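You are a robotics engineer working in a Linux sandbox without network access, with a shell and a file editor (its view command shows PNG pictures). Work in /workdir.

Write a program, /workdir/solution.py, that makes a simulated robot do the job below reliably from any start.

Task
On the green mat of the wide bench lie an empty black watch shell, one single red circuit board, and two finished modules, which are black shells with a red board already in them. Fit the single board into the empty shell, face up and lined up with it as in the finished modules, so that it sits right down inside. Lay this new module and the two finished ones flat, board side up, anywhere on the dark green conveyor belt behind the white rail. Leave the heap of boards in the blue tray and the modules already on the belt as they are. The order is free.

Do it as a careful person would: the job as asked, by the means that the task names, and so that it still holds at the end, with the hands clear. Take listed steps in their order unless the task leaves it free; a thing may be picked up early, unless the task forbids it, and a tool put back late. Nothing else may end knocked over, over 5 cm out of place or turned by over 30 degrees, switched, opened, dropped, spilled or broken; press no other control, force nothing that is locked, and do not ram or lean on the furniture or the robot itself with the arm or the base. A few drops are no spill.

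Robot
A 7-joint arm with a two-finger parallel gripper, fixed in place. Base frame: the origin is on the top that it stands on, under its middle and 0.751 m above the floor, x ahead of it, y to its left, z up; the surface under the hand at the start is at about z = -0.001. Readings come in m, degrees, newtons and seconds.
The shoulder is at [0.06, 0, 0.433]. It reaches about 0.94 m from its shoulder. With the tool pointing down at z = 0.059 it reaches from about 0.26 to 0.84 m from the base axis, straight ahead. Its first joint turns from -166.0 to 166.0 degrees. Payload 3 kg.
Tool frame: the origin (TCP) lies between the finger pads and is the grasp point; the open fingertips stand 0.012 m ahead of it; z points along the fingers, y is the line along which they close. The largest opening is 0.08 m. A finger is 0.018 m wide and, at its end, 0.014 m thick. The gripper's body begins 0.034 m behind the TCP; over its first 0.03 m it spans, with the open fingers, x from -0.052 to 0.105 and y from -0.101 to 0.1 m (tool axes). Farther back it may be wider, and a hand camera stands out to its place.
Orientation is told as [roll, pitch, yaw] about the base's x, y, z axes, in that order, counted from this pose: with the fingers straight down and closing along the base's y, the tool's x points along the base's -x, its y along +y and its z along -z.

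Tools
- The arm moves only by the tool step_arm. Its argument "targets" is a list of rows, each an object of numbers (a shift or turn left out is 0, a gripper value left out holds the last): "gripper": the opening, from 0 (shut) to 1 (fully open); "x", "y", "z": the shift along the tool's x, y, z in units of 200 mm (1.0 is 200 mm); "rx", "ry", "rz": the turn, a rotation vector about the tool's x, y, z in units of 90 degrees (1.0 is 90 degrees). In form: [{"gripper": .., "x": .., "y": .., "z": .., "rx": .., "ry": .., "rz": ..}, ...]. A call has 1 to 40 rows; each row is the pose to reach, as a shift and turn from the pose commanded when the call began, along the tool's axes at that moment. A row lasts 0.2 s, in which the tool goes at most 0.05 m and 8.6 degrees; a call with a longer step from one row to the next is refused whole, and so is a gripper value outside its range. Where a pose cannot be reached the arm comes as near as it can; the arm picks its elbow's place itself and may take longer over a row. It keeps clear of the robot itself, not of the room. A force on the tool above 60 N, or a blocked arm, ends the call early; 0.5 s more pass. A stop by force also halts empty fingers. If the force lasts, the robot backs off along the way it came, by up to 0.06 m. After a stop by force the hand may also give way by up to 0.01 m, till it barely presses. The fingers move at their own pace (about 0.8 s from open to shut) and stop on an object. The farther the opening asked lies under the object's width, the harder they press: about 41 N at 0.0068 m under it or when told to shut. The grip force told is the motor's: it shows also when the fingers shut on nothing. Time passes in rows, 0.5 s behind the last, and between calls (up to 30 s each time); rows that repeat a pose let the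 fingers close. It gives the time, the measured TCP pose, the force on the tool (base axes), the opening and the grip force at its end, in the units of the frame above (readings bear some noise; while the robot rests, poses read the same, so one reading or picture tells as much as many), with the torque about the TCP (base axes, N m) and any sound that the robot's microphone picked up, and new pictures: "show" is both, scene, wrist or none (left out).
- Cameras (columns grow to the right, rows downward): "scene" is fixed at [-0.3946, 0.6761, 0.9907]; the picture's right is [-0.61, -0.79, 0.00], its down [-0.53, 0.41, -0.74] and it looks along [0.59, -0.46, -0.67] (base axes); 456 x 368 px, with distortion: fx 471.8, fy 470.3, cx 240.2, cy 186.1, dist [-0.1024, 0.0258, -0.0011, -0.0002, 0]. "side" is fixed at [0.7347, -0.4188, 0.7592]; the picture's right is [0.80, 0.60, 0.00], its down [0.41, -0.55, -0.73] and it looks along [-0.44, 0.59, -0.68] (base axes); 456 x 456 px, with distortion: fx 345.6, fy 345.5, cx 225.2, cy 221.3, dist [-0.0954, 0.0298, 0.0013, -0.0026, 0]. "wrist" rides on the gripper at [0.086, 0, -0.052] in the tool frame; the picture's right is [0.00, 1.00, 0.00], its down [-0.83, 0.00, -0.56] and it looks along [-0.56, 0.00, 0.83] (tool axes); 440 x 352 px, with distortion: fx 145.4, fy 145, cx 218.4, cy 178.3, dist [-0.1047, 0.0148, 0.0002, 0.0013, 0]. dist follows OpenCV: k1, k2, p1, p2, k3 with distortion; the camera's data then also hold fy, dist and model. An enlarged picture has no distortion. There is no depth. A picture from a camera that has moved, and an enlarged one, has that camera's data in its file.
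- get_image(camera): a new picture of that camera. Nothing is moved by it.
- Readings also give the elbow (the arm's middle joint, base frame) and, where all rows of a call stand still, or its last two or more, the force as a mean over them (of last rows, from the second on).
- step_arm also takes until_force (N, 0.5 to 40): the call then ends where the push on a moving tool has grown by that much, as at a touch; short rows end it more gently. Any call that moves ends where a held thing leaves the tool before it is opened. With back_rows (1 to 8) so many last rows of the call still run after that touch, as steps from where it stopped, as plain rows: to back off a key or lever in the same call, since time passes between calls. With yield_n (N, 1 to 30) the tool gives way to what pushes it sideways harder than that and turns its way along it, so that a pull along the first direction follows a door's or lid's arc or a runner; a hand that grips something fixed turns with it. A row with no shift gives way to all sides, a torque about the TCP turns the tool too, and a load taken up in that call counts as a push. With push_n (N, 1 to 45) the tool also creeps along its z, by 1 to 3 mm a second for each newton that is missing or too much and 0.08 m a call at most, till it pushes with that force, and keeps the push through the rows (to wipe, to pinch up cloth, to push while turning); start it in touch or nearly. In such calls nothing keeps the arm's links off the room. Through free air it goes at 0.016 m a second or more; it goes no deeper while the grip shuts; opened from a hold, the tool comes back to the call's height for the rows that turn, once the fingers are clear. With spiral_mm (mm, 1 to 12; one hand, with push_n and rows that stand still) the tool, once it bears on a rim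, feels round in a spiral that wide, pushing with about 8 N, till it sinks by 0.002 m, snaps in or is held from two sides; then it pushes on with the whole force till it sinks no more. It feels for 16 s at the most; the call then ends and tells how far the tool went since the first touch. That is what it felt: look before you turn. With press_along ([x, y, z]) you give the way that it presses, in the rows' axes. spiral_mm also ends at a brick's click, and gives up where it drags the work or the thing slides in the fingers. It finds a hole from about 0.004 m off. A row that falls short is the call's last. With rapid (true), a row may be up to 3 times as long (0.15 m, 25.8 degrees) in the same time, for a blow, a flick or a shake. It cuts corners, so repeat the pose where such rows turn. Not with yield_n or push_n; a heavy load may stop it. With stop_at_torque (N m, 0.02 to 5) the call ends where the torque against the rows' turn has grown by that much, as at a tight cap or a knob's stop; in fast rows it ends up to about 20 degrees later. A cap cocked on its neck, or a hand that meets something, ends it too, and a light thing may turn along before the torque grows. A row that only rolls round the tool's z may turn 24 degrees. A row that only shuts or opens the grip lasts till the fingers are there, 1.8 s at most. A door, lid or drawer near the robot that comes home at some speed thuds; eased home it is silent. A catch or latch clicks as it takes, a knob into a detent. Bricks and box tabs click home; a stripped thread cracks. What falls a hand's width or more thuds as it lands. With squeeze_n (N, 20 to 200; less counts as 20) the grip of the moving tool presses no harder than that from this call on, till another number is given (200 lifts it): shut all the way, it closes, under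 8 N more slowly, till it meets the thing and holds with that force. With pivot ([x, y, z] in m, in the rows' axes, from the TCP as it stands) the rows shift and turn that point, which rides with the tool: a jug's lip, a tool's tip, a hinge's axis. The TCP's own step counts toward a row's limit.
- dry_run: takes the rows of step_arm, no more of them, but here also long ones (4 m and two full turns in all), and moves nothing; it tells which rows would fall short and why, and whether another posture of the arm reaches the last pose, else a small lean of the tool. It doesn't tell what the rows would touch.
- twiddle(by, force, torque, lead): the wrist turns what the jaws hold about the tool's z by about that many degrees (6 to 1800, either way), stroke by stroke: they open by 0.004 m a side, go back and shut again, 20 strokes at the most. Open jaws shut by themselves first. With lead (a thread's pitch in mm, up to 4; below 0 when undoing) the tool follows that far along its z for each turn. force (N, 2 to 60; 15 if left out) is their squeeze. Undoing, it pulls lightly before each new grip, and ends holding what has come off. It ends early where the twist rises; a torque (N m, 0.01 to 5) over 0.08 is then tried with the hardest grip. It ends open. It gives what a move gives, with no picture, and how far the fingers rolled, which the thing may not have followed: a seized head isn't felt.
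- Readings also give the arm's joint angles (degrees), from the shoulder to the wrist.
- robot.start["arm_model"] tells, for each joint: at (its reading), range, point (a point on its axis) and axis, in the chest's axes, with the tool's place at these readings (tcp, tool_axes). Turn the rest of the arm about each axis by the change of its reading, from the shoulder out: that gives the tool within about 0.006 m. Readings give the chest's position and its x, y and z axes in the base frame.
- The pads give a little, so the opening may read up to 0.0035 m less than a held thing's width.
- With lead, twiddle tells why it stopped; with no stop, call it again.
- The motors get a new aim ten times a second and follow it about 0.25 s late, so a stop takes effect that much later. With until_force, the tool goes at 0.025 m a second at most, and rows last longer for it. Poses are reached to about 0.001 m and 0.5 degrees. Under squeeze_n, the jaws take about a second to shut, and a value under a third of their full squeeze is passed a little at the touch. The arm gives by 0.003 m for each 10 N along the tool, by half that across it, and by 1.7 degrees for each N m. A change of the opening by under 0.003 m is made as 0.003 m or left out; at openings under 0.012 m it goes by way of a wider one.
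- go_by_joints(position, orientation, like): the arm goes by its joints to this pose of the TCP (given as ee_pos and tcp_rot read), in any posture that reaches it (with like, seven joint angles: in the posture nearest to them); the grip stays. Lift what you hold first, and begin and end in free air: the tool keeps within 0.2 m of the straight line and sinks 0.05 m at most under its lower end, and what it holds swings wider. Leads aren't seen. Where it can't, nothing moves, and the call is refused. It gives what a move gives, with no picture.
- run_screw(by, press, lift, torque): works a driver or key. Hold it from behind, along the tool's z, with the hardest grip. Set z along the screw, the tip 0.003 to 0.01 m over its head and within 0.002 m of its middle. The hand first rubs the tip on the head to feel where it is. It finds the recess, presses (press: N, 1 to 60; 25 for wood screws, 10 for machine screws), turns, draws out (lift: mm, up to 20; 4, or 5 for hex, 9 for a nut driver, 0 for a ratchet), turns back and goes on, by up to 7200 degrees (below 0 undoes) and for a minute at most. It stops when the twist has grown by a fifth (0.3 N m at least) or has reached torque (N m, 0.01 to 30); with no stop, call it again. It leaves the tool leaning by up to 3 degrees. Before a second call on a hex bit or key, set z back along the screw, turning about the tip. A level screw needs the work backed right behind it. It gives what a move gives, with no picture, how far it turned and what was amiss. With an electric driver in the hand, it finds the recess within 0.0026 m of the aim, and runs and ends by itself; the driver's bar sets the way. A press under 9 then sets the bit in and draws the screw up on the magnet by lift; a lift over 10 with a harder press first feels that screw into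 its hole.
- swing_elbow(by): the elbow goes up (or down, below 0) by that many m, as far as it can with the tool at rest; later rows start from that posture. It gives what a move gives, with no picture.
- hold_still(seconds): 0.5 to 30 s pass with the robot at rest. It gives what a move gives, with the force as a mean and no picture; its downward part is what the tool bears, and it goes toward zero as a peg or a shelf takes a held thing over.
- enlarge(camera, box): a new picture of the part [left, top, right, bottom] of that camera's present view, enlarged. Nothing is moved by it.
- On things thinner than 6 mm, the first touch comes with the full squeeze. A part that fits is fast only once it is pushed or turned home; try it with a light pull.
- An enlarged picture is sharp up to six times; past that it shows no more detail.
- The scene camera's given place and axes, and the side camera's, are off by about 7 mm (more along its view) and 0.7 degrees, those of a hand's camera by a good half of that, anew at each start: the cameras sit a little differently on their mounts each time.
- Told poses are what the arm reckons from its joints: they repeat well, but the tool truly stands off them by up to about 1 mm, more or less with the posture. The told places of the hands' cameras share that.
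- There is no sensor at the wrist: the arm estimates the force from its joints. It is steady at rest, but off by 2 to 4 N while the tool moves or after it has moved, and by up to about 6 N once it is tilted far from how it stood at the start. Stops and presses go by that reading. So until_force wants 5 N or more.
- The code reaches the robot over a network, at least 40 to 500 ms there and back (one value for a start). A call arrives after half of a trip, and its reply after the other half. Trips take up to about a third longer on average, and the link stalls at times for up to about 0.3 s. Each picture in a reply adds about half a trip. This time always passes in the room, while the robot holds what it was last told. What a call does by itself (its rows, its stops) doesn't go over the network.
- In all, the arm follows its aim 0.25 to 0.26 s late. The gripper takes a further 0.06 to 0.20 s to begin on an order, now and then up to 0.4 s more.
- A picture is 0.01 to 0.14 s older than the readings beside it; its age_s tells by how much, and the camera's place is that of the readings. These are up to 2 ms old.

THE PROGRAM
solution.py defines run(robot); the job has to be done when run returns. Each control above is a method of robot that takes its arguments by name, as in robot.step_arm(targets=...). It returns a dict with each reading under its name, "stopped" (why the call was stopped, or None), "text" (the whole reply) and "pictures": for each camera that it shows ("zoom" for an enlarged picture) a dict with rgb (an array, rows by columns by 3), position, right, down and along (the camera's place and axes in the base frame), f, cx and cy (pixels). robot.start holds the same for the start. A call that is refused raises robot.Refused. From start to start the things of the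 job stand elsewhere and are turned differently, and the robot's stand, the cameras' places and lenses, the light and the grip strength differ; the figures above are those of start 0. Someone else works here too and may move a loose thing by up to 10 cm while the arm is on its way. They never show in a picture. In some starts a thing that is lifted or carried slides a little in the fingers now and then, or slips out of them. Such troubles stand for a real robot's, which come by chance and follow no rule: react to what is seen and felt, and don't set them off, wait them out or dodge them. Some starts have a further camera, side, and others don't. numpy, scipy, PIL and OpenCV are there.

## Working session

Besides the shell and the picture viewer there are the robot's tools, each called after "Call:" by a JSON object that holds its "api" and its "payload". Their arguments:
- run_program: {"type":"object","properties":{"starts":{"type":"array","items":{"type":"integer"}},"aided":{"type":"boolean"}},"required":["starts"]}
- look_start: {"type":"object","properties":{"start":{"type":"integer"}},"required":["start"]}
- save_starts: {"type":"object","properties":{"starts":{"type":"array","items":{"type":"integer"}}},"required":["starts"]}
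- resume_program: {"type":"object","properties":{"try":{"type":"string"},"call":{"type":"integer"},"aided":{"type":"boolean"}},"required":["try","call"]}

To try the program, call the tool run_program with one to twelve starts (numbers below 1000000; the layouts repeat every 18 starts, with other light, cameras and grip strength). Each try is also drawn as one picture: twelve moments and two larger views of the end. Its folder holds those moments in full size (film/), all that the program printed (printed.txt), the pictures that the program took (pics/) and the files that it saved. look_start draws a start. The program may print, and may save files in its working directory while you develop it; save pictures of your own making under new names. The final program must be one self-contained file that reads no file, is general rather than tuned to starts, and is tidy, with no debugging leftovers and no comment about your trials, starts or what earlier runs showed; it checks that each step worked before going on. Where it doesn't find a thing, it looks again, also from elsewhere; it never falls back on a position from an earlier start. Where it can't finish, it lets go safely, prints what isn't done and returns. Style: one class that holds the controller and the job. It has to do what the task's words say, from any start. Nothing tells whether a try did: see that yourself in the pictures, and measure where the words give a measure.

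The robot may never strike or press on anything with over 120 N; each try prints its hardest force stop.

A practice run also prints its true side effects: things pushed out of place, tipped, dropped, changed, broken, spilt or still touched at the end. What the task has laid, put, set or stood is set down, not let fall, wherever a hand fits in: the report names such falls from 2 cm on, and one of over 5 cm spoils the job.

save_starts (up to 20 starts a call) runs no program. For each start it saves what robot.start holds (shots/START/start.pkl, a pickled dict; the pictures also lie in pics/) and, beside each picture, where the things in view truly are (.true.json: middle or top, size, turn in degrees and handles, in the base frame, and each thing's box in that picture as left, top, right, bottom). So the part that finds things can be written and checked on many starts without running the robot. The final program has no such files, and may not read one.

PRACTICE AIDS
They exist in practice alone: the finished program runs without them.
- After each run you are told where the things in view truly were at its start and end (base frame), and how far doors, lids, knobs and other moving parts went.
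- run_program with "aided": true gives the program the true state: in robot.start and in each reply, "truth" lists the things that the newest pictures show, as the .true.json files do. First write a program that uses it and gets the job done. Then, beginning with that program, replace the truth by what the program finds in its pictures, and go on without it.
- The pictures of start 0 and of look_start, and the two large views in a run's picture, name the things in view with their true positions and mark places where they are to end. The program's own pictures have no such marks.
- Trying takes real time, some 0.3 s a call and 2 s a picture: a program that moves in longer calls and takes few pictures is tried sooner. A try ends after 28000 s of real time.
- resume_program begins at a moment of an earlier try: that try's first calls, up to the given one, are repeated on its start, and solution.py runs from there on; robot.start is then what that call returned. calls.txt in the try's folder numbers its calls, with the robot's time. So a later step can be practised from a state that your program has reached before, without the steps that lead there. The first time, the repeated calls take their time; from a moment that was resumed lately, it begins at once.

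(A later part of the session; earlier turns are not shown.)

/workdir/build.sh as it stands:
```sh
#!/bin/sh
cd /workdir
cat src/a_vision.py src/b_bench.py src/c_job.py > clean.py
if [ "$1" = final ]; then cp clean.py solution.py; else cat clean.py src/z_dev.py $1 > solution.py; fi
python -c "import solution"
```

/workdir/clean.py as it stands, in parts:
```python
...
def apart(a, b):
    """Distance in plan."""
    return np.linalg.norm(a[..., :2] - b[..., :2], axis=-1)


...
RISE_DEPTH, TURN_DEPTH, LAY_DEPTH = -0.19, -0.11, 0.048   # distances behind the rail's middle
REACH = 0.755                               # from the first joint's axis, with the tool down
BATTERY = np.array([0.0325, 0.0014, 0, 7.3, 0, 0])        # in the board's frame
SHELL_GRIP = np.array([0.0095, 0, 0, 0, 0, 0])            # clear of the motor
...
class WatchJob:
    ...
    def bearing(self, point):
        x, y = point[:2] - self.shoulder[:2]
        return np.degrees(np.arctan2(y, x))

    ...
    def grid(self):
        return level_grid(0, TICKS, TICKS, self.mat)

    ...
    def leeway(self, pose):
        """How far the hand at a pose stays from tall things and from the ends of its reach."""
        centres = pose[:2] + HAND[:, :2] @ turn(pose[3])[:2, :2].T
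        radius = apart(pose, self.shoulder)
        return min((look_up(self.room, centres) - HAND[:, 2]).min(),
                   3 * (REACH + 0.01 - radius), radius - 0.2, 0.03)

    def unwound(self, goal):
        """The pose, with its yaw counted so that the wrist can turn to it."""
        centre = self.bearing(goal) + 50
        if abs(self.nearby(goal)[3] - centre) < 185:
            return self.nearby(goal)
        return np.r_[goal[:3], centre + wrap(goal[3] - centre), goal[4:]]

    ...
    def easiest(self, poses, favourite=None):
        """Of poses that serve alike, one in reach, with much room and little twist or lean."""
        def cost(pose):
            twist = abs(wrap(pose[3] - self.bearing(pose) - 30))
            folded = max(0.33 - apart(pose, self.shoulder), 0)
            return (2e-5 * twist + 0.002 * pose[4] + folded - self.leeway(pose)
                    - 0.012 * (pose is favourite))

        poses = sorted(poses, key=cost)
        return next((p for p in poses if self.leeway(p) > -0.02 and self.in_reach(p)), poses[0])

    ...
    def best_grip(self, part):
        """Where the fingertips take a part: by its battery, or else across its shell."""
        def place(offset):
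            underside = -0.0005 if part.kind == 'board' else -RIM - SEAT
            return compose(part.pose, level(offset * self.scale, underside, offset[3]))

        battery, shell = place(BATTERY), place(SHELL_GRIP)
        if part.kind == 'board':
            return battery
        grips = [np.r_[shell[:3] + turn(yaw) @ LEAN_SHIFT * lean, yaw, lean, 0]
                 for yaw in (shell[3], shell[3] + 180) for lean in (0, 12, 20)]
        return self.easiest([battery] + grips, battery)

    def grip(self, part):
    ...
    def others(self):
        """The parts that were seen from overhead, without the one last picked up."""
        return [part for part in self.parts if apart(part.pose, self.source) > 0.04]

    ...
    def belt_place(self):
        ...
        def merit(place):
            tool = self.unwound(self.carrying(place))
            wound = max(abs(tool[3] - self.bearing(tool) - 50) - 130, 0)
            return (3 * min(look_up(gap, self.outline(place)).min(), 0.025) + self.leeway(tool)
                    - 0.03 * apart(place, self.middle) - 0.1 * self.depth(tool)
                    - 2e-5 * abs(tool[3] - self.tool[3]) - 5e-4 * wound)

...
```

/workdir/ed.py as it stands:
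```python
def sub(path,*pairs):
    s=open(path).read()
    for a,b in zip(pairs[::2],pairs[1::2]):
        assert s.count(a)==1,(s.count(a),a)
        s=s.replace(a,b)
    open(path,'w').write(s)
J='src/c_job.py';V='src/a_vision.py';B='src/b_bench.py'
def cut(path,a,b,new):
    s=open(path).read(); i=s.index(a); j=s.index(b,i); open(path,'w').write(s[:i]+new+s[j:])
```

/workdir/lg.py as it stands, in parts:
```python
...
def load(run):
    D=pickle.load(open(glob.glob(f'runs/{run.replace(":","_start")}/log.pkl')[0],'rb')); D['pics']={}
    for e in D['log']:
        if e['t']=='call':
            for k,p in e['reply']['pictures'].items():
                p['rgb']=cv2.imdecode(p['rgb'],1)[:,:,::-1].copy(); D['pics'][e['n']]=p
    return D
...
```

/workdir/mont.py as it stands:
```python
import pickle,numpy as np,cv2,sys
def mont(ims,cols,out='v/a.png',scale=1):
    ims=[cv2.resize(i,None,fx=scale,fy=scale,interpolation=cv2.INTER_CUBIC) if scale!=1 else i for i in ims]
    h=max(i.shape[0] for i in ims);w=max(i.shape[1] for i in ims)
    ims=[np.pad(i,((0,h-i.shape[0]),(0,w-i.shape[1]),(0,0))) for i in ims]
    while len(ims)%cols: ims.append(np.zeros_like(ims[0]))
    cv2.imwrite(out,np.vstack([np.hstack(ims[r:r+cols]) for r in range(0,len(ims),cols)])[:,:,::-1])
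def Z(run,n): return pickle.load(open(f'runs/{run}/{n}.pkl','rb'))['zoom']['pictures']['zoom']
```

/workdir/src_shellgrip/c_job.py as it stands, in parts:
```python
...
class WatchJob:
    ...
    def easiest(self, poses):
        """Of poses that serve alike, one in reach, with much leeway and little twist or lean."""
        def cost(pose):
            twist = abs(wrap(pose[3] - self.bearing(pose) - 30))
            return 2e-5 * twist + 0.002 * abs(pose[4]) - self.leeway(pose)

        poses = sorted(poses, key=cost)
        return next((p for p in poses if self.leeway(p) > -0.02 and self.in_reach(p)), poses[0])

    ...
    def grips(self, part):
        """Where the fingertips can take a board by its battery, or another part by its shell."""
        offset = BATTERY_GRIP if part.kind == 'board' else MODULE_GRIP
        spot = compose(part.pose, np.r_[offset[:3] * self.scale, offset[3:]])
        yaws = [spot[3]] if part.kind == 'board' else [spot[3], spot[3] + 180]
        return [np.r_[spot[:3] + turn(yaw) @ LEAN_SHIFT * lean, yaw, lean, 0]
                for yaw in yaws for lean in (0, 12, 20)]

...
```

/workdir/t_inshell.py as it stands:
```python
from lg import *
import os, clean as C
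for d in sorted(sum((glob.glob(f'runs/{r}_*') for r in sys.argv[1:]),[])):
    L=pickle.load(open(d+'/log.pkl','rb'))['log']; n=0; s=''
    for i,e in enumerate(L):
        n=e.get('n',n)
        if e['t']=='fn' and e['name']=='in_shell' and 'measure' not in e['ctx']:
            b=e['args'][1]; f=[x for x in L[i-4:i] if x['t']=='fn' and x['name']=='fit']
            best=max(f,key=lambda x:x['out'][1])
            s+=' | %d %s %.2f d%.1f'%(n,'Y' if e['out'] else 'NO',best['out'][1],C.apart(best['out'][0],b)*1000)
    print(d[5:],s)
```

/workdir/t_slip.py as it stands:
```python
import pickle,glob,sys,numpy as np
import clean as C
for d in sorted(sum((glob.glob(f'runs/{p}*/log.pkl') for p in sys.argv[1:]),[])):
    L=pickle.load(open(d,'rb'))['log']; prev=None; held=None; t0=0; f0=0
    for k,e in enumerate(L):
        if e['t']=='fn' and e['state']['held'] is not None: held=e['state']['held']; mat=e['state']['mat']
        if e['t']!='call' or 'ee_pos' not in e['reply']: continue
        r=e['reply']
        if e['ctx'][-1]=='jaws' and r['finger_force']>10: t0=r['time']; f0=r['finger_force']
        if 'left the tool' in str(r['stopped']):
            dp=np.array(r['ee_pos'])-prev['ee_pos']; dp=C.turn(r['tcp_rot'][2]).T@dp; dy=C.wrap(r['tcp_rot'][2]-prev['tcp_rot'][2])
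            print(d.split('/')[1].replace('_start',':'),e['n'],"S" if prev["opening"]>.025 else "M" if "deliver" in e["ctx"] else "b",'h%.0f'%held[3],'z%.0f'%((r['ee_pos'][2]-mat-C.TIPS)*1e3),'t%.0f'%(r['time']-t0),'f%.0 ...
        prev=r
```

Call:
{"api": "run_program", "payload": {"starts": [35,13,59,11,24,70], "aided": true}}

```text
start 35: the program ran to its end; ended at 377 s after 217 calls; force stops 0; side effects: none; picture: runs/029_start35/film.png
truly, at the start (base frame, m): wet-glued red circuit board middle [0.455, 0.261, 0.001], turned -93.0 degrees; work shell top [0.575, 0.417, 0.001], turned 1.0 degrees; black watch shell middle [0.575, 0.417, 0.002], turned 1.0 degrees; green conveyor belt middle [0.845, 0.301, -0.042], turned -93.0 degrees; wet-glued watch module middle [0.442, 0.429, 0.002], turned -107.0 degrees; cured watch module middle [0.216, 0.249, 0.002], turned -81.0 degrees; lid of the hard case middle [0.714, -0.044, 0.415], turned to -0.0 degrees (shut 0.0, open 150.0); black phone middle [0.728, 0.075, 0.404], turned -97.0 degrees; press lever middle [0.267, 0.009, 0.259], turned to -0.0 degrees (shut 0.0, open 88.0); module tester plug middle [0.434, -0.346, 0.052], turned -93.0 degrees; fitted red circuit board middle [0.688, 0.087, 0.0], turned 135.0 degrees; black watch module middle [0.702, 0.082, -0.002], turned 135.0 degrees; yellow jar lid middle [0.818, 0.061, 0.428], turned -85.0 degrees; ram of the press middle [0.232, 0.047, 0.153], slid to 0.0 (shut 0.0, open 0.041); black watch module middle [0.734, 0.163, 0.404], turned -15.0 degrees; empty water bottle middle [0.819, -0.135, 0.511], turned -153.0 degrees
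truly, at the end (base frame, m): wet-glued red circuit board middle [0.719, 0.332, 0.0], turned 86.0 degrees; work shell top [0.725, 0.318, -0.003], turned 85.0 degrees; black watch shell middle [0.725, 0.318, -0.002], turned 85.0 degrees; green conveyor belt middle [0.845, 0.301, -0.042], turned -93.0 degrees; wet-glued watch module middle [0.737, 0.248, -0.002], turned 176.0 degrees; cured watch module middle [0.706, 0.168, -0.002], turned -4.0 degrees; black watch module middle [0.704, 0.289, 0.407], turned -101.0 degrees; fitted red circuit board middle [0.709, 0.276, 0.408], turned -101.0 degrees; black watch module middle [0.715, 0.325, 0.404], turned -12.0 degrees; red circuit board middle [0.72, 0.334, 0.426], turned 110.0 degrees; fitted red circuit board middle [0.684, 0.214, 0.405], turned -106.0 degrees; black watch module middle [0.695, 0.226, 0.403], turned -106.0 degrees; fitted red circuit board middle [0.728, 0.329, 0.414], turned -12.0 degrees; red circuit board middle [0.711, 0.274, 0.43], turned 56.0 degrees; black watch module middle [0.737, 0.284, 0.41], turned -98.0 degrees; black watch module middle [0.74, 0.292, 0.423], turned -51.0 degrees
truly, parts that move: lid of the hard case turns from 0 (shut) to 150 (open) degrees: -0 at the start, -0 to -0 on the way, -0 at the end; press lever turns from 0 (shut) to 88 (open) degrees: -0 at the start, -0 to -0 on the way, -0 at the end; ram of the press slides from 0 (shut) to 41 (open) mm: 0 at the start, 0 to 0 on the way, 0 at the end; slide table of the press slides from 0 (shut) to 75 (open) mm: 0 at the start, 0 to 0 on the way, 0 at the end; socket rail switch turns from 0 (shut) to 90 (open) degrees: 90 at the start, 90 to 90 on the way, 90 at the end
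Trouble: a part slipped out of the fingers.
wall 402 cpu 27

start 13: the program ran to its end; ended at 337 s after 205 calls; force stops 0; side effects: none; picture: runs/029_start13/film.png
truly, at the start (base frame, m): wet-glued red circuit board middle [0.506, -0.039, -0.002], turned -132.0 degrees; work shell top [0.673, 0.001, -0.002], turned 137.0 degrees; black watch shell middle [0.673, 0.001, -0.001], turned 137.0 degrees; green conveyor belt middle [0.837, -0.25, -0.045], turned -132.0 degrees; wet-glued watch module middle [0.6, 0.1, -0.001], turned -146.0 degrees; cured watch module middle [0.311, 0.099, -0.001], turned -120.0 degrees; wet-glued red circuit board middle [0.593, 0.086, 0.001], turned -146.0 degrees; bonded red circuit board middle [0.311, 0.084, 0.001], turned -120.0 degrees; heaped red circuit board middle [0.66, 0.337, 0.061], turned -150.0 degrees; heaped red circuit board middle [0.715, 0.284, 0.079], turned -75.0 degrees; heaped red circuit board middle [0.651, 0.351, 0.046], turned -140.0 degrees; heaped red circuit board middle [0.723, 0.296, 0.083], turned 30.0 degrees; heaped red circuit board middle [0.678, 0.354, 0.072], turned -80.0 degrees; heaped red circuit board middle [0.671, 0.348, 0.072], turned -72.0 degrees; heaped red circuit board middle [0.658, 0.376, 0.067], turned -117.0 degrees; heaped red circuit board middle [0.704, 0.33, 0.073], turned 135.0 degrees
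truly, at the end (base frame, m): wet-glued red circuit board middle [0.743, -0.172, -0.003], turned 137.0 degrees; work shell top [0.758, -0.175, -0.006], turned 136.0 degrees; black watch shell middle [0.758, -0.175, -0.005], turned 136.0 degrees; green conveyor belt middle [0.837, -0.25, -0.045], turned -132.0 degrees; wet-glued watch module middle [0.712, -0.227, -0.005], turned 137.0 degrees; cured watch module middle [0.819, -0.109, -0.005], turned 137.0 degrees; black watch module middle [0.719, -0.172, 0.404], turned -139.0 degrees; fitted red circuit board middle [0.657, -0.218, 0.402], turned -144.0 degrees; black watch module middle [0.75, -0.151, 0.401], turned -51.0 degrees; black watch module middle [0.672, -0.216, 0.401], turned -144.0 degrees; red circuit board middle [0.76, -0.147, 0.423], turned 71.0 degrees; red circuit board middle [0.715, -0.188, 0.428], turned 18.0 degrees; black watch module middle [0.742, -0.196, 0.408], turned -136.0 degrees; fitted red circuit board middle [0.729, -0.205, 0.406], turned -136.0 degrees; black watch module middle [0.749, -0.192, 0.421], turned -89.0 degrees; fitted red circuit board middle [0.69, -0.245, 0.407], turned -174.0 degrees
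truly, parts that move: press lever turns from 0 (shut) to 88 (open) degrees: -0 at the start, -0 to -0 on the way, -0 at the end; lid of the hard case turns from 0 (shut) to 150 (open) degrees: 23.5 at the start, 23.5 to 23.5 on the way, 23.5 at the end; ram of the press slides from 0 (shut) to 41 (open) mm: 0 at the start, 0 to 0 on the way, 0 at the end; slide table of the press slides from 0 (shut) to 75 (open) mm: 0 at the start, 0 to 0 on the way, 0 at the end
Trouble: a part slipped out of the fingers.
wall 374 cpu 27

start 59: the program ran to its end; ended at 353 s after 234 calls; force stops 0; side effects: none; picture: runs/029_start59/film.png
truly, at the start (base frame, m): wet-glued red circuit board middle [0.524, -0.047, 0.002], turned -136.0 degrees; work shell top [0.753, -0.037, 0.002], turned 60.0 degrees; black watch shell middle [0.753, -0.037, 0.002], turned 60.0 degrees; green conveyor belt middle [0.837, -0.283, -0.041], turned -136.0 degrees; wet-glued watch module middle [0.629, 0.085, 0.002], turned -150.0 degrees; cured watch module middle [0.341, 0.106, 0.002], turned -124.0 degrees; press lever middle [0.215, -0.104, 0.26], turned to -0.0 degrees (shut 0.0, open 88.0); black hard case middle [0.507, -0.447, 0.405], turned -171.0 degrees; lid of the hard case middle [0.507, -0.447, 0.417], turned to -0.0 degrees (shut 0.0, open 150.0); black door fob middle [0.503, -0.458, 0.424], turned -161.0 degrees; ram of the press middle [0.215, -0.052, 0.154], slid to 0.0 (shut 0.0, open 0.041); probe clamp of the tester middle [0.029, -0.27, 0.133], turned to 105.0 degrees (shut 0.0, open 105.0); black phone middle [0.598, -0.37, 0.405], turned -140.0 degrees; module tester plug middle [0.096, -0.478, 0.053], turned -136.0 degrees; black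 watch module middle [0.663, -0.309, 0.404], turned -58.0 degrees; fitted red circuit board middle [0.657, -0.289, 0.424], turned -118.0 degrees
truly, at the end (base frame, m): wet-glued red circuit board middle [0.756, -0.182, 0.001], turned 42.0 degrees; work shell top [0.751, -0.196, -0.002], turned 42.0 degrees; black watch shell middle [0.751, -0.196, -0.002], turned 42.0 degrees; green conveyor belt middle [0.837, -0.283, -0.041], turned -136.0 degrees; wet-glued watch module middle [0.712, -0.255, -0.002], turned 132.0 degrees; cured watch module middle [0.658, -0.306, -0.002], turned 132.0 degrees; black watch module middle [0.726, -0.196, 0.408], turned -144.0 degrees; fitted red circuit board middle [0.721, -0.21, 0.408], turned -144.0 degrees; fitted red circuit board middle [0.66, -0.237, 0.406], turned -149.0 degrees; black watch module middle [0.676, -0.236, 0.404], turned -149.0 degrees; black watch module middle [0.759, -0.177, 0.404], turned -55.0 degrees; red circuit board middle [0.769, -0.174, 0.427], turned 67.0 degrees; red circuit board middle [0.721, -0.212, 0.431], turned 13.0 degrees; fitted red circuit board middle [0.771, -0.183, 0.415], turned -55.0 degrees; black watch module middle [0.747, -0.222, 0.411], turned -141.0 degrees; fitted red circuit board middle [0.733, -0.229, 0.41], turned -141.0 degrees
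truly, parts that move: press lever turns from 0 (shut) to 88 (open) degrees: -0 at the start, -0 to -0 on the way, -0 at the end; lid of the hard case turns from 0 (shut) to 150 (open) degrees: -0 at the start, -0 to -0 on the way, -0 at the end; ram of the press slides from 0 (shut) to 41 (open) mm: 0 at the start, 0 to 0 on the way, 0 at the end; probe clamp of the tester turns from 0 (shut) to 105 (open) degrees: 105 at the start, 105 to 105 on the way, 105 at the end; slide table of the press slides from 0 (shut) to 75 (open) mm: 0 at the start, 0 to 0 on the way, 0 at the end
Trouble: a part slipped out of the fingers.
wall 397 cpu 29

start 11: the program ran to its end; ended at 291 s after 205 calls; force stops 0; side effects: none; picture: runs/029_start11/film.png
truly, at the start (base frame, m): wet-glued red circuit board middle [0.53, -0.055, 0.0], turned -131.0 degrees; work shell top [0.74, 0.014, -0.001], turned 95.0 degrees; black watch shell middle [0.74, 0.014, 0.0], turned 95.0 degrees; green conveyor belt middle [0.862, -0.264, -0.044], turned -131.0 degrees; wet-glued watch module middle [0.622, 0.085, 0.0], turned -145.0 degrees; cured watch module middle [0.334, 0.081, 0.0], turned -119.0 degrees; black hard case middle [0.547, -0.456, 0.402], turned -166.0 degrees; lid of the hard case middle [0.548, -0.456, 0.414], turned to -0.0 degrees (shut 0.0, open 150.0); black phone middle [0.631, -0.371, 0.402], turned 45.0 degrees; black door fob middle [0.545, -0.466, 0.42], turned -156.0 degrees; press lever middle [0.227, -0.139, 0.257], turned to -0.0 degrees (shut 0.0, open 88.0); black watch module middle [0.69, -0.304, 0.402], turned -53.0 degrees; fitted red circuit board middle [0.682, -0.233, 0.404], turned -144.0 degrees; fitted red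 circuit board middle [0.683, -0.286, 0.422], turned -113.0 degrees; black watch module middle [0.695, -0.325, 0.419], turned 49.0 degrees; black watch module middle [0.696, -0.276, 0.42], turned -113.0 degrees
truly, at the end (base frame, m): wet-glued red circuit board middle [0.784, -0.177, -0.002], turned 139.0 degrees; work shell top [0.799, -0.18, -0.005], turned 138.0 degrees; black watch shell middle [0.799, -0.18, -0.004], turned 138.0 degrees; green conveyor belt middle [0.862, -0.264, -0.044], turned -131.0 degrees; wet-glued watch module middle [0.753, -0.232, -0.004], turned 138.0 degrees; cured watch module middle [0.674, -0.297, -0.004], turned 49.0 degrees; black watch module middle [0.743, -0.187, 0.406], turned -139.0 degrees; fitted red circuit board middle [0.74, -0.201, 0.406], turned -139.0 degrees; black watch module middle [0.775, -0.165, 0.402], turned -50.0 degrees; red circuit board middle [0.784, -0.161, 0.425], turned 72.0 degrees; fitted red circuit board middle [0.682, -0.233, 0.404], turned -144.0 degrees; black watch module middle [0.697, -0.231, 0.402], turned -144.0 degrees; fitted red circuit board middle [0.787, -0.17, 0.413], turned -50.0 degrees; red circuit board middle [0.74, -0.203, 0.429], turned 18.0 degrees; black watch module middle [0.767, -0.211, 0.409], turned -136.0 degrees; black watch module middle [0.774, -0.207, 0.422], turned -89.0 degrees
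truly, parts that move: lid of the hard case turns from 0 (shut) to 150 (open) degrees: -0 at the start, -0 to -0 on the way, -0 at the end; press lever turns from 0 (shut) to 88 (open) degrees: -0 at the start, -0 to -0 on the way, -0 at the end; ram of the press slides from 0 (shut) to 41 (open) mm: 0 at the start, 0 to 0 on the way, 0 at the end; slide table of the press slides from 0 (shut) to 75 (open) mm: 0 at the start, 0 to 0 on the way, 0 at the end; probe clamp of the tester turns from 0 (shut) to 105 (open) degrees: 95.1 at the start, 95.1 to 95.1 on the way, 95.1 at the end
wall 332 cpu 24

start 24: the program ran to its end; ended at 311 s after 219 calls; force stops 0; side effects: none; picture: runs/029_start24/film.png
truly, at the start (base frame, m): wet-glued red circuit board middle [0.413, 0.34, 0.003], turned -88.0 degrees; work shell top [0.524, 0.515, 0.003], turned -52.0 degrees; black watch shell middle [0.524, 0.515, 0.004], turned -52.0 degrees; green conveyor belt middle [0.797, 0.415, -0.04], turned -88.0 degrees; wet-glued watch module middle [0.385, 0.505, 0.004], turned -102.0 degrees; cured watch module middle [0.176, 0.305, 0.004], turned -76.0 degrees; press lever middle [0.249, 0.071, 0.261], turned to -0.0 degrees (shut 0.0, open 88.0); ram of the press middle [0.21, 0.106, 0.155], slid to 0.0 (shut 0.0, open 0.041); black hard case middle [0.699, 0.059, 0.406], turned -123.0 degrees; black phone middle [0.702, 0.178, 0.406], turned -92.0 degrees; lid of the hard case middle [0.699, 0.059, 0.418], turned to -0.0 degrees (shut 0.0, open 150.0); black door fob middle [0.704, 0.05, 0.424], turned -113.0 degrees; fitted red circuit board middle [0.661, 0.187, 0.002], turned 140.0 degrees; black watch module middle [0.676, 0.184,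 0.0], turned 140.0 degrees; fitted red circuit board middle [0.645, 0.314, 0.408], turned -101.0 degrees; black watch module middle [0.7, 0.267, 0.406], turned -10.0 degrees
truly, at the end (base frame, m): wet-glued red circuit board middle [0.664, 0.421, 0.002], turned 91.0 degrees; work shell top [0.671, 0.408, -0.001], turned 92.0 degrees; black watch shell middle [0.671, 0.408, 0.0], turned 92.0 degrees; green conveyor belt middle [0.797, 0.415, -0.04], turned -88.0 degrees; wet-glued watch module middle [0.689, 0.329, 0.0], turned -180.0 degrees; cured watch module middle [0.689, 0.259, 0.0], turned -180.0 degrees; black watch module middle [0.658, 0.39, 0.41], turned -96.0 degrees; fitted red circuit board middle [0.665, 0.377, 0.41], turned -96.0 degrees; black watch module middle [0.666, 0.427, 0.406], turned -7.0 degrees; fitted red circuit board middle [0.645, 0.314, 0.408], turned -101.0 degrees; red circuit board middle [0.671, 0.436, 0.429], turned 115.0 degrees; black watch module middle [0.655, 0.326, 0.406], turned -101.0 degrees; red circuit board middle [0.667, 0.375, 0.433], turned 62.0 degrees; fitted red circuit board middle [0.678, 0.432, 0.416], turned -7.0 degrees; fitted red circuit board middle [0.688, 0.373, 0.411], turned -93.0 degrees; black watch module middle [0.694, 0.396, 0.426], turned -46.0 degrees
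truly, parts that move: press lever turns from 0 (shut) to 88 (open) degrees: -0 at the start, -0 to -0 on the way, -0 at the end; ram of the press slides from 0 (shut) to 41 (open) mm: 0 at the start, 0 to 0 on the way, 0 at the end; lid of the hard case turns from 0 (shut) to 150 (open) degrees: -0 at the start, -0 to -0 on the way, -0 at the end; slide table of the press slides from 0 (shut) to 75 (open) mm: 0 at the start, 0 to 0 on the way, 0 at the end; probe clamp of the tester turns from 0 (shut) to 105 (open) degrees: 93.2 at the start, 93.2 to 93.2 on the way, 93.2 at the end
Trouble: a part slipped out of the fingers.
wall 350 cpu 27

start 70: the program ran to its end; ended at 258 s after 160 calls; force stops 0; side effects: none; picture: runs/029_start70/film.png
truly, at the start (base frame, m): wet-glued red circuit board middle [0.449, 0.174, -0.004], turned -40.0 degrees; work shell top [0.437, 0.327, -0.005], turned -38.0 degrees; black watch shell middle [0.437, 0.327, -0.004], turned -38.0 degrees; green conveyor belt middle [0.651, 0.51, -0.048], turned -40.0 degrees; wet-glued watch module middle [0.307, 0.264, -0.004], turned -54.0 degrees; cured watch module middle [0.316, -0.024, -0.004], turned -28.0 degrees; heaped red circuit board middle [0.108, 0.382, 0.08], turned 122.0 degrees; heaped red circuit board middle [0.121, 0.374, 0.076], turned 17.0 degrees; heaped red circuit board middle [0.162, 0.472, 0.083], turned 91.0 degrees; heaped red circuit board middle [0.141, 0.421, 0.066], turned 63.0 degrees; heaped red circuit board middle [0.069, 0.406, 0.084], turned -173.0 degrees; heaped red circuit board middle [0.085, 0.386, 0.069], turned 166.0 degrees; heaped red circuit board middle [0.104, 0.442, 0.073], turned -65.0 degrees;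 heaped red circuit board middle [0.144, 0.424, 0.054], turned 118.0 degrees; heaped red circuit board middle [0.12, 0.474, 0.073], turned -177.0 degrees; heaped red circuit board middle [0.145, 0.435, 0.058], turned 58.0 degrees
truly, at the end (base frame, m): wet-glued red circuit board middle [0.556, 0.425, -0.006], turned -40.0 degrees; work shell top [0.541, 0.428, -0.009], turned -39.0 degrees; black watch shell middle [0.541, 0.428, -0.008], turned -39.0 degrees; green conveyor belt middle [0.651, 0.51, -0.048], turned -40.0 degrees; wet-glued watch module middle [0.617, 0.364, -0.008], turned -40.0 degrees; cured watch module middle [0.464, 0.493, -0.008], turned -40.0 degrees; black watch module middle [0.576, 0.39, 0.402], turned -48.0 degrees; fitted red circuit board middle [0.591, 0.387, 0.402], turned -48.0 degrees; black watch module middle [0.555, 0.421, 0.398], turned 41.0 degrees; red circuit board middle [0.55, 0.431, 0.421], turned 163.0 degrees; fitted red circuit board middle [0.624, 0.33, 0.4], turned -53.0 degrees; black watch module middle [0.622, 0.345, 0.398], turned -53.0 degrees; fitted red circuit board middle [0.559, 0.434, 0.409], turned 41.0 degrees; red circuit board middle [0.593, 0.387, 0.425], turned 109.0 degrees; black watch module middle [0.6, 0.414, 0.405], turned -45.0 degrees; black watch module middle [0.596, 0.421, 0.418], turned 2.0 degrees
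truly, parts that move: slide table of the press slides from 0 (shut) to 75 (open) mm: 0 at the start, 0 to 0 on the way, 0 at the end; ram of the press slides from 0 (shut) to 41 (open) mm: 0 at the start, 0 to 0 on the way, 0 at the end; press lever turns from 0 (shut) to 88 (open) degrees: -0 at the start, -0 to -0 on the way, -0 at the end
wall 324 cpu 24
```

```bash
cd /workdir && python tr.py 029:35 029:13 029:59 029:11 029:24 029:70 | grep -v " cal " | cut -c1-220; python t_slip.py 029; python t_land.py 029; python t_inshell.py 029; cat > t_force.py <<'E'
from lg import *
import os
for d in sorted(sum((glob.glob(f'runs/{r}_*') for r in sys.argv[1:]),[])):
    L=pickle.load(open(d+'/log.pkl','rb'))['log']; s=''; prev=None
    for e in L:
        if e['t']=='call' and 'ee_pos' in e['reply']:
            r=e['reply']
            if e['ctx'][-1]=='jaws' and 'set_down' in e['ctx'] and prev is not None:
                f=lambda q:[t for t in q.get('truth',[]) if t['name'] in('black watch shell','wet-glued watch module','cured watch module') and np.linalg.norm(np.array(t['centre'])-q['ee_pos'])<.04]
                a,b=f(prev),f(r)
                if a and b: s+=' | %d fall %.0f tilt %d'%(e['n'],(a[0]['centre'][2]-b[0]['centre'][2])*1000,a[0]['tilt'])
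            if r.get('heard'): s+=' [%s]'%r['heard']
            prev=r
    print(d[5:],s)
E
python t_force.py 028 029
```

```text
== 029:35
177 deliver/travel 20 stopped in row 9: the held thing left the tool; th
clear (0.03, 'shelf', 211)
== 029:13
50 find_shell/travel 17 stopped in row 8: the held thing left the tool; th
clear (-0.005, 'press', 163)
== 029:59
114 take/rise 3 stopped in row 3: the held thing left the tool; th
clear (-0.002, 'press', 188)
== 029:11
clear (-0.002, 'press', 151)
== 029:24
103 deliver/travel 6 stopped in row 6: the held thing left the tool; th
clear (-0.001, 'press', 173)
== 029:70
clear (0.028, 'shelf', 126)
029:13 50 b h-8 z26 t9 f22 d 26 -16 0 54 o0.0 
029:24 103 M h-8 z26 t4 f25 d -49 -46 0 0 o5.4 
029:35 177 M h-7 z26 t7 f25 d 118 32 -1 33 o8.7 
029:59 114 M h-7 z26 t2 f22 d 0 -1 26 0 o0.0 
029:13 50 w16 f21 off path 0 mm, behind stop 14, yaw diff 1 None
029:24 103 w16 f25 off path 3 mm, behind stop 6, yaw diff -1 None
029:35 177 w16 f24 off path 2 mm, behind stop 26, yaw diff -1 None
029:59 114 w16 f22 off path 2 mm, behind stop 1, yaw diff 0 None
029_start11  | 110 Y 0.91 d0.4 | 134 Y 0.68 d0.4 | 189 Y 0.79 d0.3
029_start13  | 123 Y 0.73 d0.1 | 148 Y 0.59 d0.8 | 190 Y 0.82 d0.2
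029_start24  | 102 Y 0.84 d0.3 | 130 Y 0.83 d0.3 | 156 Y 0.79 d0.5 | 203 Y 0.86 d0.2
029_start35  | 98 Y 0.70 d0.5 | 123 Y 0.79 d0.3 | 175 Y 0.86 d0.2 | 202 Y 0.83 d0.4
029_start59  | 145 Y 0.74 d0.2 | 171 Y 0.80 d0.2 | 217 Y 0.88 d0.2
029_start70  | 91 Y 0.84 d0.4 | 118 Y 0.76 d0.5 | 143 Y 0.83 d0.5
028_start13  [snap] | 138 fall 0 tilt 0 | 161 fall 0 tilt 0 | 188 fall 0 tilt 0
028_start3  [snap] | 139 fall 0 tilt 0 | 164 fall 0 tilt 0 | 190 fall 0 tilt 1
028_start35  [snap] | 110 fall 0 tilt 0 | 136 fall 0 tilt 0
028_start4  [snap] | 109 fall 0 tilt 0 | 135 fall 1 tilt 1 | 162 fall 0 tilt 0
028_start59  [snap] | 134 fall 0 tilt 0 | 160 fall 1 tilt 1 | 187 fall 1 tilt 0
028_start62  [snap] | 175 fall 0 tilt 0 | 202 fall 0 tilt 1 | 226 fall 0 tilt 1
029_start11  [snap] | 118 fall 0 tilt 0 | 141 fall 0 tilt 0 | 167 fall 0 tilt 0 | 198 fall 0 tilt 0
029_start13  [snap] | 132 fall 0 tilt 0 | 155 fall 0 tilt 0 | 177 fall 0 tilt 0 | 198 fall 0 tilt 0
029_start24  [snap] | 139 fall 0 tilt 0 | 165 fall 0 tilt 0 | 190 fall 0 tilt 0 | 212 fall 0 tilt 0
029_start35  [snap] | 106 fall 0 tilt 0 | 132 fall 0 tilt 0 | 158 fall 0 tilt 0 | 210 fall 0 tilt 0
029_start59  [snap] | 154 fall 0 tilt 0 | 180 fall 0 tilt 0 | 203 fall 0 tilt 0 | 227 fall 0 tilt 0
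029_start70  [snap] | 101 fall 0 tilt 0 | 125 fall 0 tilt 0 | 151 fall 0 tilt 0
```

View /workdir/runs/029_start35/film.png

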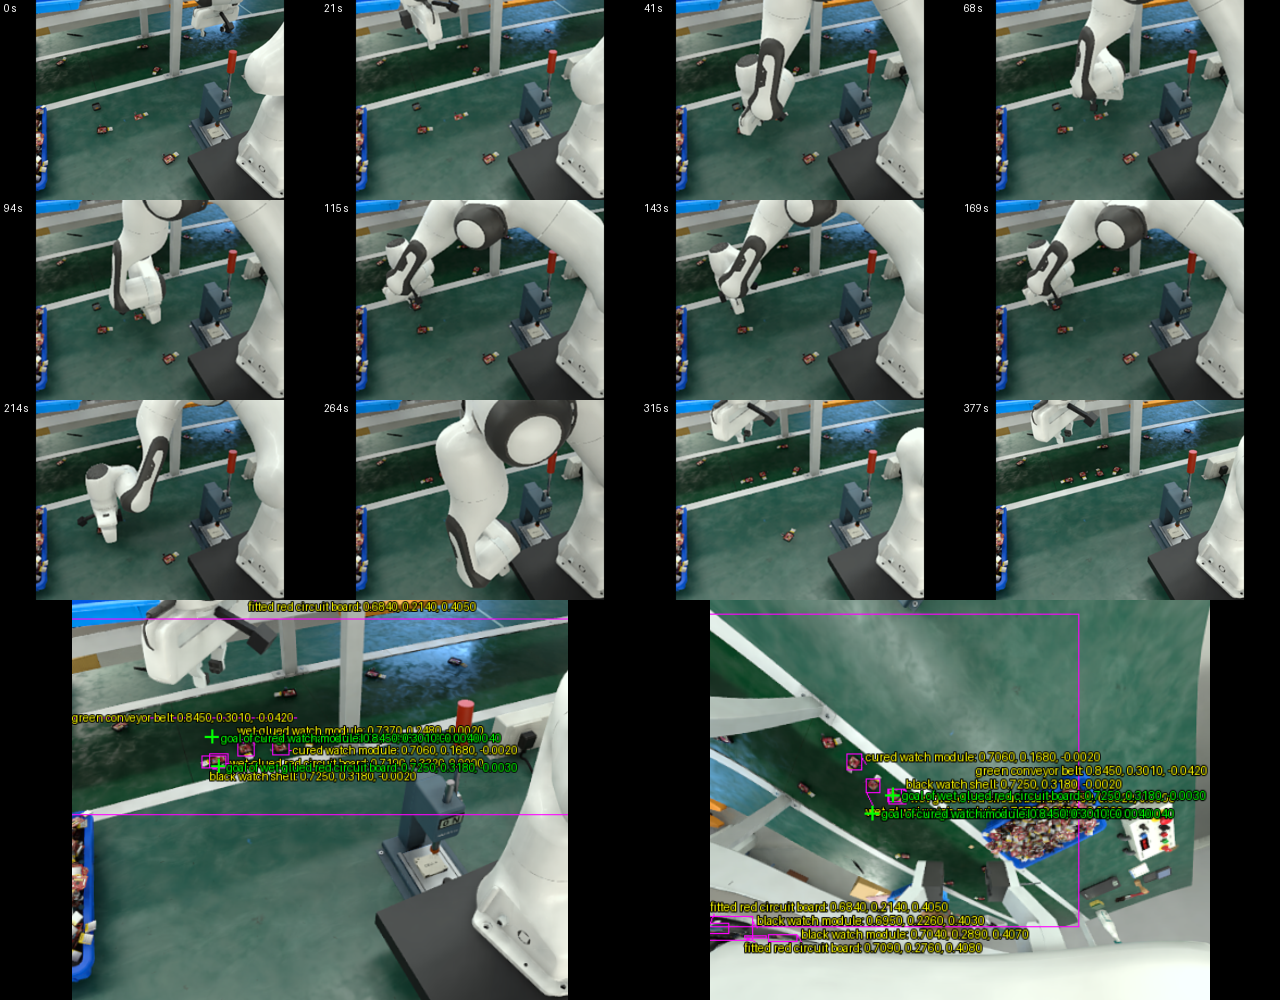

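```bash
cd /workdir && python lg.py 029:13 156 182 | cut -c1-180; python lg.py 029:11 143 153 | cut -c1-180;  python lg.py 023:59 208 217 | cut -c1-180; python - <<'E'
from lg import *
D=load('029:13')
print(D['start']['arm_model']['range'])
for e in D['log']:
    if e['t']=='call' and 158<=e['n']<=165 and 'joint angles' in e['reply']: print(e['n'],np.round(e['kw'].get('like',[])),e['reply']['joint angles'])
E
```

```text
156 t260 step release/rise  [684.6 -204.7 31.2|144.8 0.2 0.6] o25.8 F [0 2 2] q357 [   4   -8 -158]   
   157 shell_under  -> [711.2 -226.8 -2.3|137.1 0.7 0.9] 
   157 measure  -> module [710.9 -226.5 -6.9|137.1 1.1 0.9] 
159 t264 step visit/travel  [564.3 -85.0 32.5|144.8 0.4 0.0] o25.8 F [2 1 1] q357 [   2  -10 -146]   
160 t267 step visit/travel  [407.0 91.5 33.5|-119.6 0.2 -0.2] o25.8 F [-1  1  0] q357 [ -12  -50 -183]   
161 t269 go_b pose_elbow/take_posture  [406.8 91.4 33.2|-119.8 0.2 -0.4] o25.8 F [0 2 0] q357 [  -8  -31 -200]   
162 t270 go_b pose_elbow/take_posture  [407.0 91.4 33.3|-119.8 0.2 -0.2] o25.8 F [0 2 0] q357 [  -8  -31 -199]   
163 t271 step visit/travel  [295.5 70.2 32.1|-119.7 0.0 0.0] o25.8 F [1 1 1] q357 [ -18  -25 -199] ('press', (-0.005, 'j6'))  
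   164 shell_under  -> [310.5 98.4 2.5|-119.6 -0.3 0.0] 
   164 measure  -> module [310.3 98.1 -1.7|240.4 0.3 0.9] 
166 t274 step grip/jaws  [295.6 70.1 32.0|-119.8 -0.1 -0.1] o46.8 F [1 1 1] q357 [ -18  -25 -199] ('press', (-0.005, 'j6'))  
167 t275 step grip/travel  [305.7 90.1 31.8|-119.8 -0.1 0.0] o46.8 F [ 0  1 -1] q357 [ -17  -25 -197] ('press', (0.017, 'j6'))  
168 t276 step take/grip  [305.5 89.5 19.7|-119.4 0.2 0.1] o46.8 F [0 1 1] q357 [ -20  -29 -191] ('press', (0.016, 'j6'))  
   169 board_at  -> [310.2 98.2 -1.6|240.5 0.3 0.6] 
170 t280 step grip/feel_down {'until_force': 6} [306.0 89.6 6.2|-119.5 0.2 0.0] o46.8 F [ 0 -1  2] q357 [ -16  -24 -196] ('press', (0.016, 'j6')) stopped in row 9: the force on the
171 t281 step grip/feel_down {'until_force': 6} [305.9 89.7 6.2|-119.4 0.2 0.0] o46.8 F [0 1 0] q357 [ -16  -24 -196] ('press', (0.016, 'j6')) stopped in row 3: the force on the to
172 t283 step grip/jaws  [305.8 89.7 6.2|-119.5 0.2 0.0] o32.1 F [0 1 0] q357 [ -16  -24 -196] ('press', (0.016, 'j6'))  
173 t284 step deliver/take  [305.6 89.8 10.7|-119.4 0.2 0.0] o32.1 F [ 0  2 -1] q357 [ -16  -24 -196] ('press', (0.016, 'j6'))  
174 t287 step deliver/take  [400.2 120.5 11.0|-119.4 0.2 0.0] o32.1 F [2 2 1] q357 [ -11  -38 -187]   
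175 t289 step set_down/feel_down {'until_force': 6} [400.3 120.3 5.9|-119.5 0.2 0.0] o32.1 F [2 2 1] q357 [ -12  -38 -187]  stopped in row 4: the force on the tool changed by as mu
176 t290 step set_down/feel_down {'until_force': 6} [400.3 120.1 5.8|-119.5 0.2 0.0] o32.1 F [2 2 2] q357 [ -12  -38 -187]  stopped in row 2: the force on the tool changed by as mu
177 t291 step release/jaws  [400.3 120.2 5.8|-119.5 0.2 0.0] o42.0 F [2 2 2] q357 [ -12  -38 -187]   
178 t293 step release/rise  [400.1 120.1 31.9|-119.5 0.2 0.0] o42.0 F [ 0  1 -1] q357 [ -10  -40 -187]   
180 t294 step visit/travel  [392.3 98.0 31.5|-112.0 0.3 0.0] o42.0 F [1 1 0] q357 [ -14  -45 -192]   
   181 shell_under  -> [405.4 128.5 2.2|-119.6 -0.1 -0.1] 
   181 measure  -> module [405.3 128.3 -2.1|240.4 0.3 0.6] 
   143 shell_under  -> [752.9 -232.6 0.7|138.4 0.6 0.0] 
   143 measure  -> module [752.6 -232.3 -3.6|138.3 0.9 -0.0] 
145 t204 step visit/travel  [591.8 -108.4 35.0|145.5 -0.1 0.2] o26.0 F [ 0  0 -2] q357 [  19  -44 -126]   
146 t208 step visit/travel  [411.7 78.9 33.8|-119.8 0.1 0.2] o26.0 F [ 1  0 -1] q357 [  16  -94 -153]   
147 t210 go_b pose_elbow/take_posture  [411.7 79.1 33.7|-119.8 0.2 0.0] o26.0 F [-1  0 -1] q357 [ -13  -70 -166]   
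148 t212 go_b pose_elbow/take_posture  [412.1 78.9 34.0|-119.8 0.1 0.0] o26.0 F [0 0 0] q357 [ -13  -59 -176]   
149 t213 go_b pose_elbow/take_posture  [412.2 79.0 33.8|-119.8 0.1 0.0] o26.0 F [ 0  0 -1] q357 [ -10  -42 -192]   
150 t214 go_b pose_elbow/take_posture  [412.2 79.1 33.7|-119.8 0.1 0.1] o26.0 F [ 0  0 -1] q357 [ -11  -42 -192]   
151 t216 step visit/travel  [316.4 50.3 33.5|-119.8 0.2 0.1] o26.0 F [-1  0  0] q357 [ -26  -38 -192] ('press', (-0.002, 'j6'))  
   152 shell_under  -> [333.7 81.0 3.9|-119.3 0.1 -0.1] 
   152 measure  -> module [333.6 80.9 0.0|240.5 0.8 0.5] 
208 t304 step visit/travel  [388.2 147.3 36.5|55.8 -0.4 -0.3] o24.5 F [0 0 1] q357 [ -5 -16 -18]   
209 t306 go_b pose_elbow/take_posture  [388.6 147.0 36.2|55.7 -0.4 -0.2] o24.5 F [-1  0  1] q357 [ -5 -16 -18]   
210 t308 go_b pose_elbow/take_posture  [388.5 146.9 36.0|55.7 -0.6 -0.1] o24.5 F [ 0 -2  3] q357 [ -5 -17 -18]   
211 t309 step visit/travel  [357.1 135.0 37.1|56.2 0.2 -0.4] o24.5 F [0 0 2] q357 [ -7 -16 -18]   
   212 shell_under  -> [342.0 106.5 4.9|-124.7 0.6 0.0] 
   212 measure  -> module [341.4 106.3 1.6|235.4 0.9 0.1] 
214 t312 step pick_up/jaws  [357.3 135.1 37.0|56.2 0.2 -0.3] o46.4 F [0 0 2] q357 [ -7 -16 -18]   
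215 t314 step pick_up/travel {'until_force': 12} [335.5 98.5 36.5|55.3 0.0 0.1] o46.4 F [ 1 -1  0] q357 [-10 -17 -20] ('press', (0.024, 'j6'))  
216 t315 step take/pick_up  [336.5 98.2 22.8|55.2 0.0 0.1] o46.4 F [0 0 2] q357 [ -9 -17 -20] ('press', (0.024, 'j6'))  
   217 board_at  -> [341.7 106.2 1.4|235.3 0.1 0.2] 
[[-164.0, 164.0], [-99.0, 99.0], [-164.0, 164.0], [6.0, 174.0], [-164.0, 164.0], [-33.0, 179.0], [-209.0, 119.0]]
159 [] [-13.4, 43.8, 2.2, 126.7, -10.4, 9.3, -146.4]
160 [] [17.1, 39.0, -11.8, 148.1, -50.0, -10.0, -182.9]
161 [  16.   38.   -7.  151.  -27.  -10. -203.] [16.0, 38.2, -7.8, 150.8, -31.2, -10.1, -199.5]
162 [  16.   38.   -7.  151.  -27.  -10. -203.] [16.4, 38.2, -8.0, 150.9, -31.1, -10.2, -199.4]
163 [] [32.6, 43.7, -18.5, 166.1, -25.4, -30.8, -199.1]
```

```bash
cd /workdir && python - <<'E'
from ed import *
sub(J,'''            folded = max(0.33 - apart(pose, self.shoulder), 0)
            return (2e-5 * twist + 0.002 * pose[4] + folded - self.leeway(pose)
                    - 0.012 * (pose is favourite))
''','''            return 2e-5 * twist + 0.002 * pose[4] - self.leeway(pose) - 0.012 * (pose is favourite)
''',"with much room and little twist","with much leeway and little twist",
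'''        return self.easiest([battery] + grips, battery)
''','''        if apart(battery, self.shoulder) > min(apart(shell, self.shoulder), FOLDED):
            grips.append(battery)
        return self.easiest(grips, battery)
''',
'''REACH = 0.755                               # from the first joint's axis, with the tool down
''','''FOLDED, REACH = 0.31, 0.755                 # the arm's easy range round the first joint's axis
''',
"wound = max(abs(tool[3] - self.bearing(tool) - 50) - 130, 0)","wound = max(abs(tool[3] - self.bearing(tool) - 45) - 110, 0)",
"centre = self.bearing(goal) + 50","centre = self.bearing(goal) + 45")
E
./build.sh; awk 'length>100' clean.py
```

```text
        gap = np.min([self.gap, *(apart(self.grid(), p.pose) - 0.04 for p in self.others())], axis=0)
```

```bash
cd /workdir && python - <<'E'
from ed import *
sub(J,'''        gap = np.min([self.gap, *(apart(self.grid(), p.pose) - 0.04 for p in self.others())], axis=0)
''','''        gap = np.min([self.gap, *(apart(self.grid(), p.pose) - 0.04 for p in self.others())], 0)
''')
E
./build.sh; awk 'length>100' clean.py
```

```text
(no output)
```

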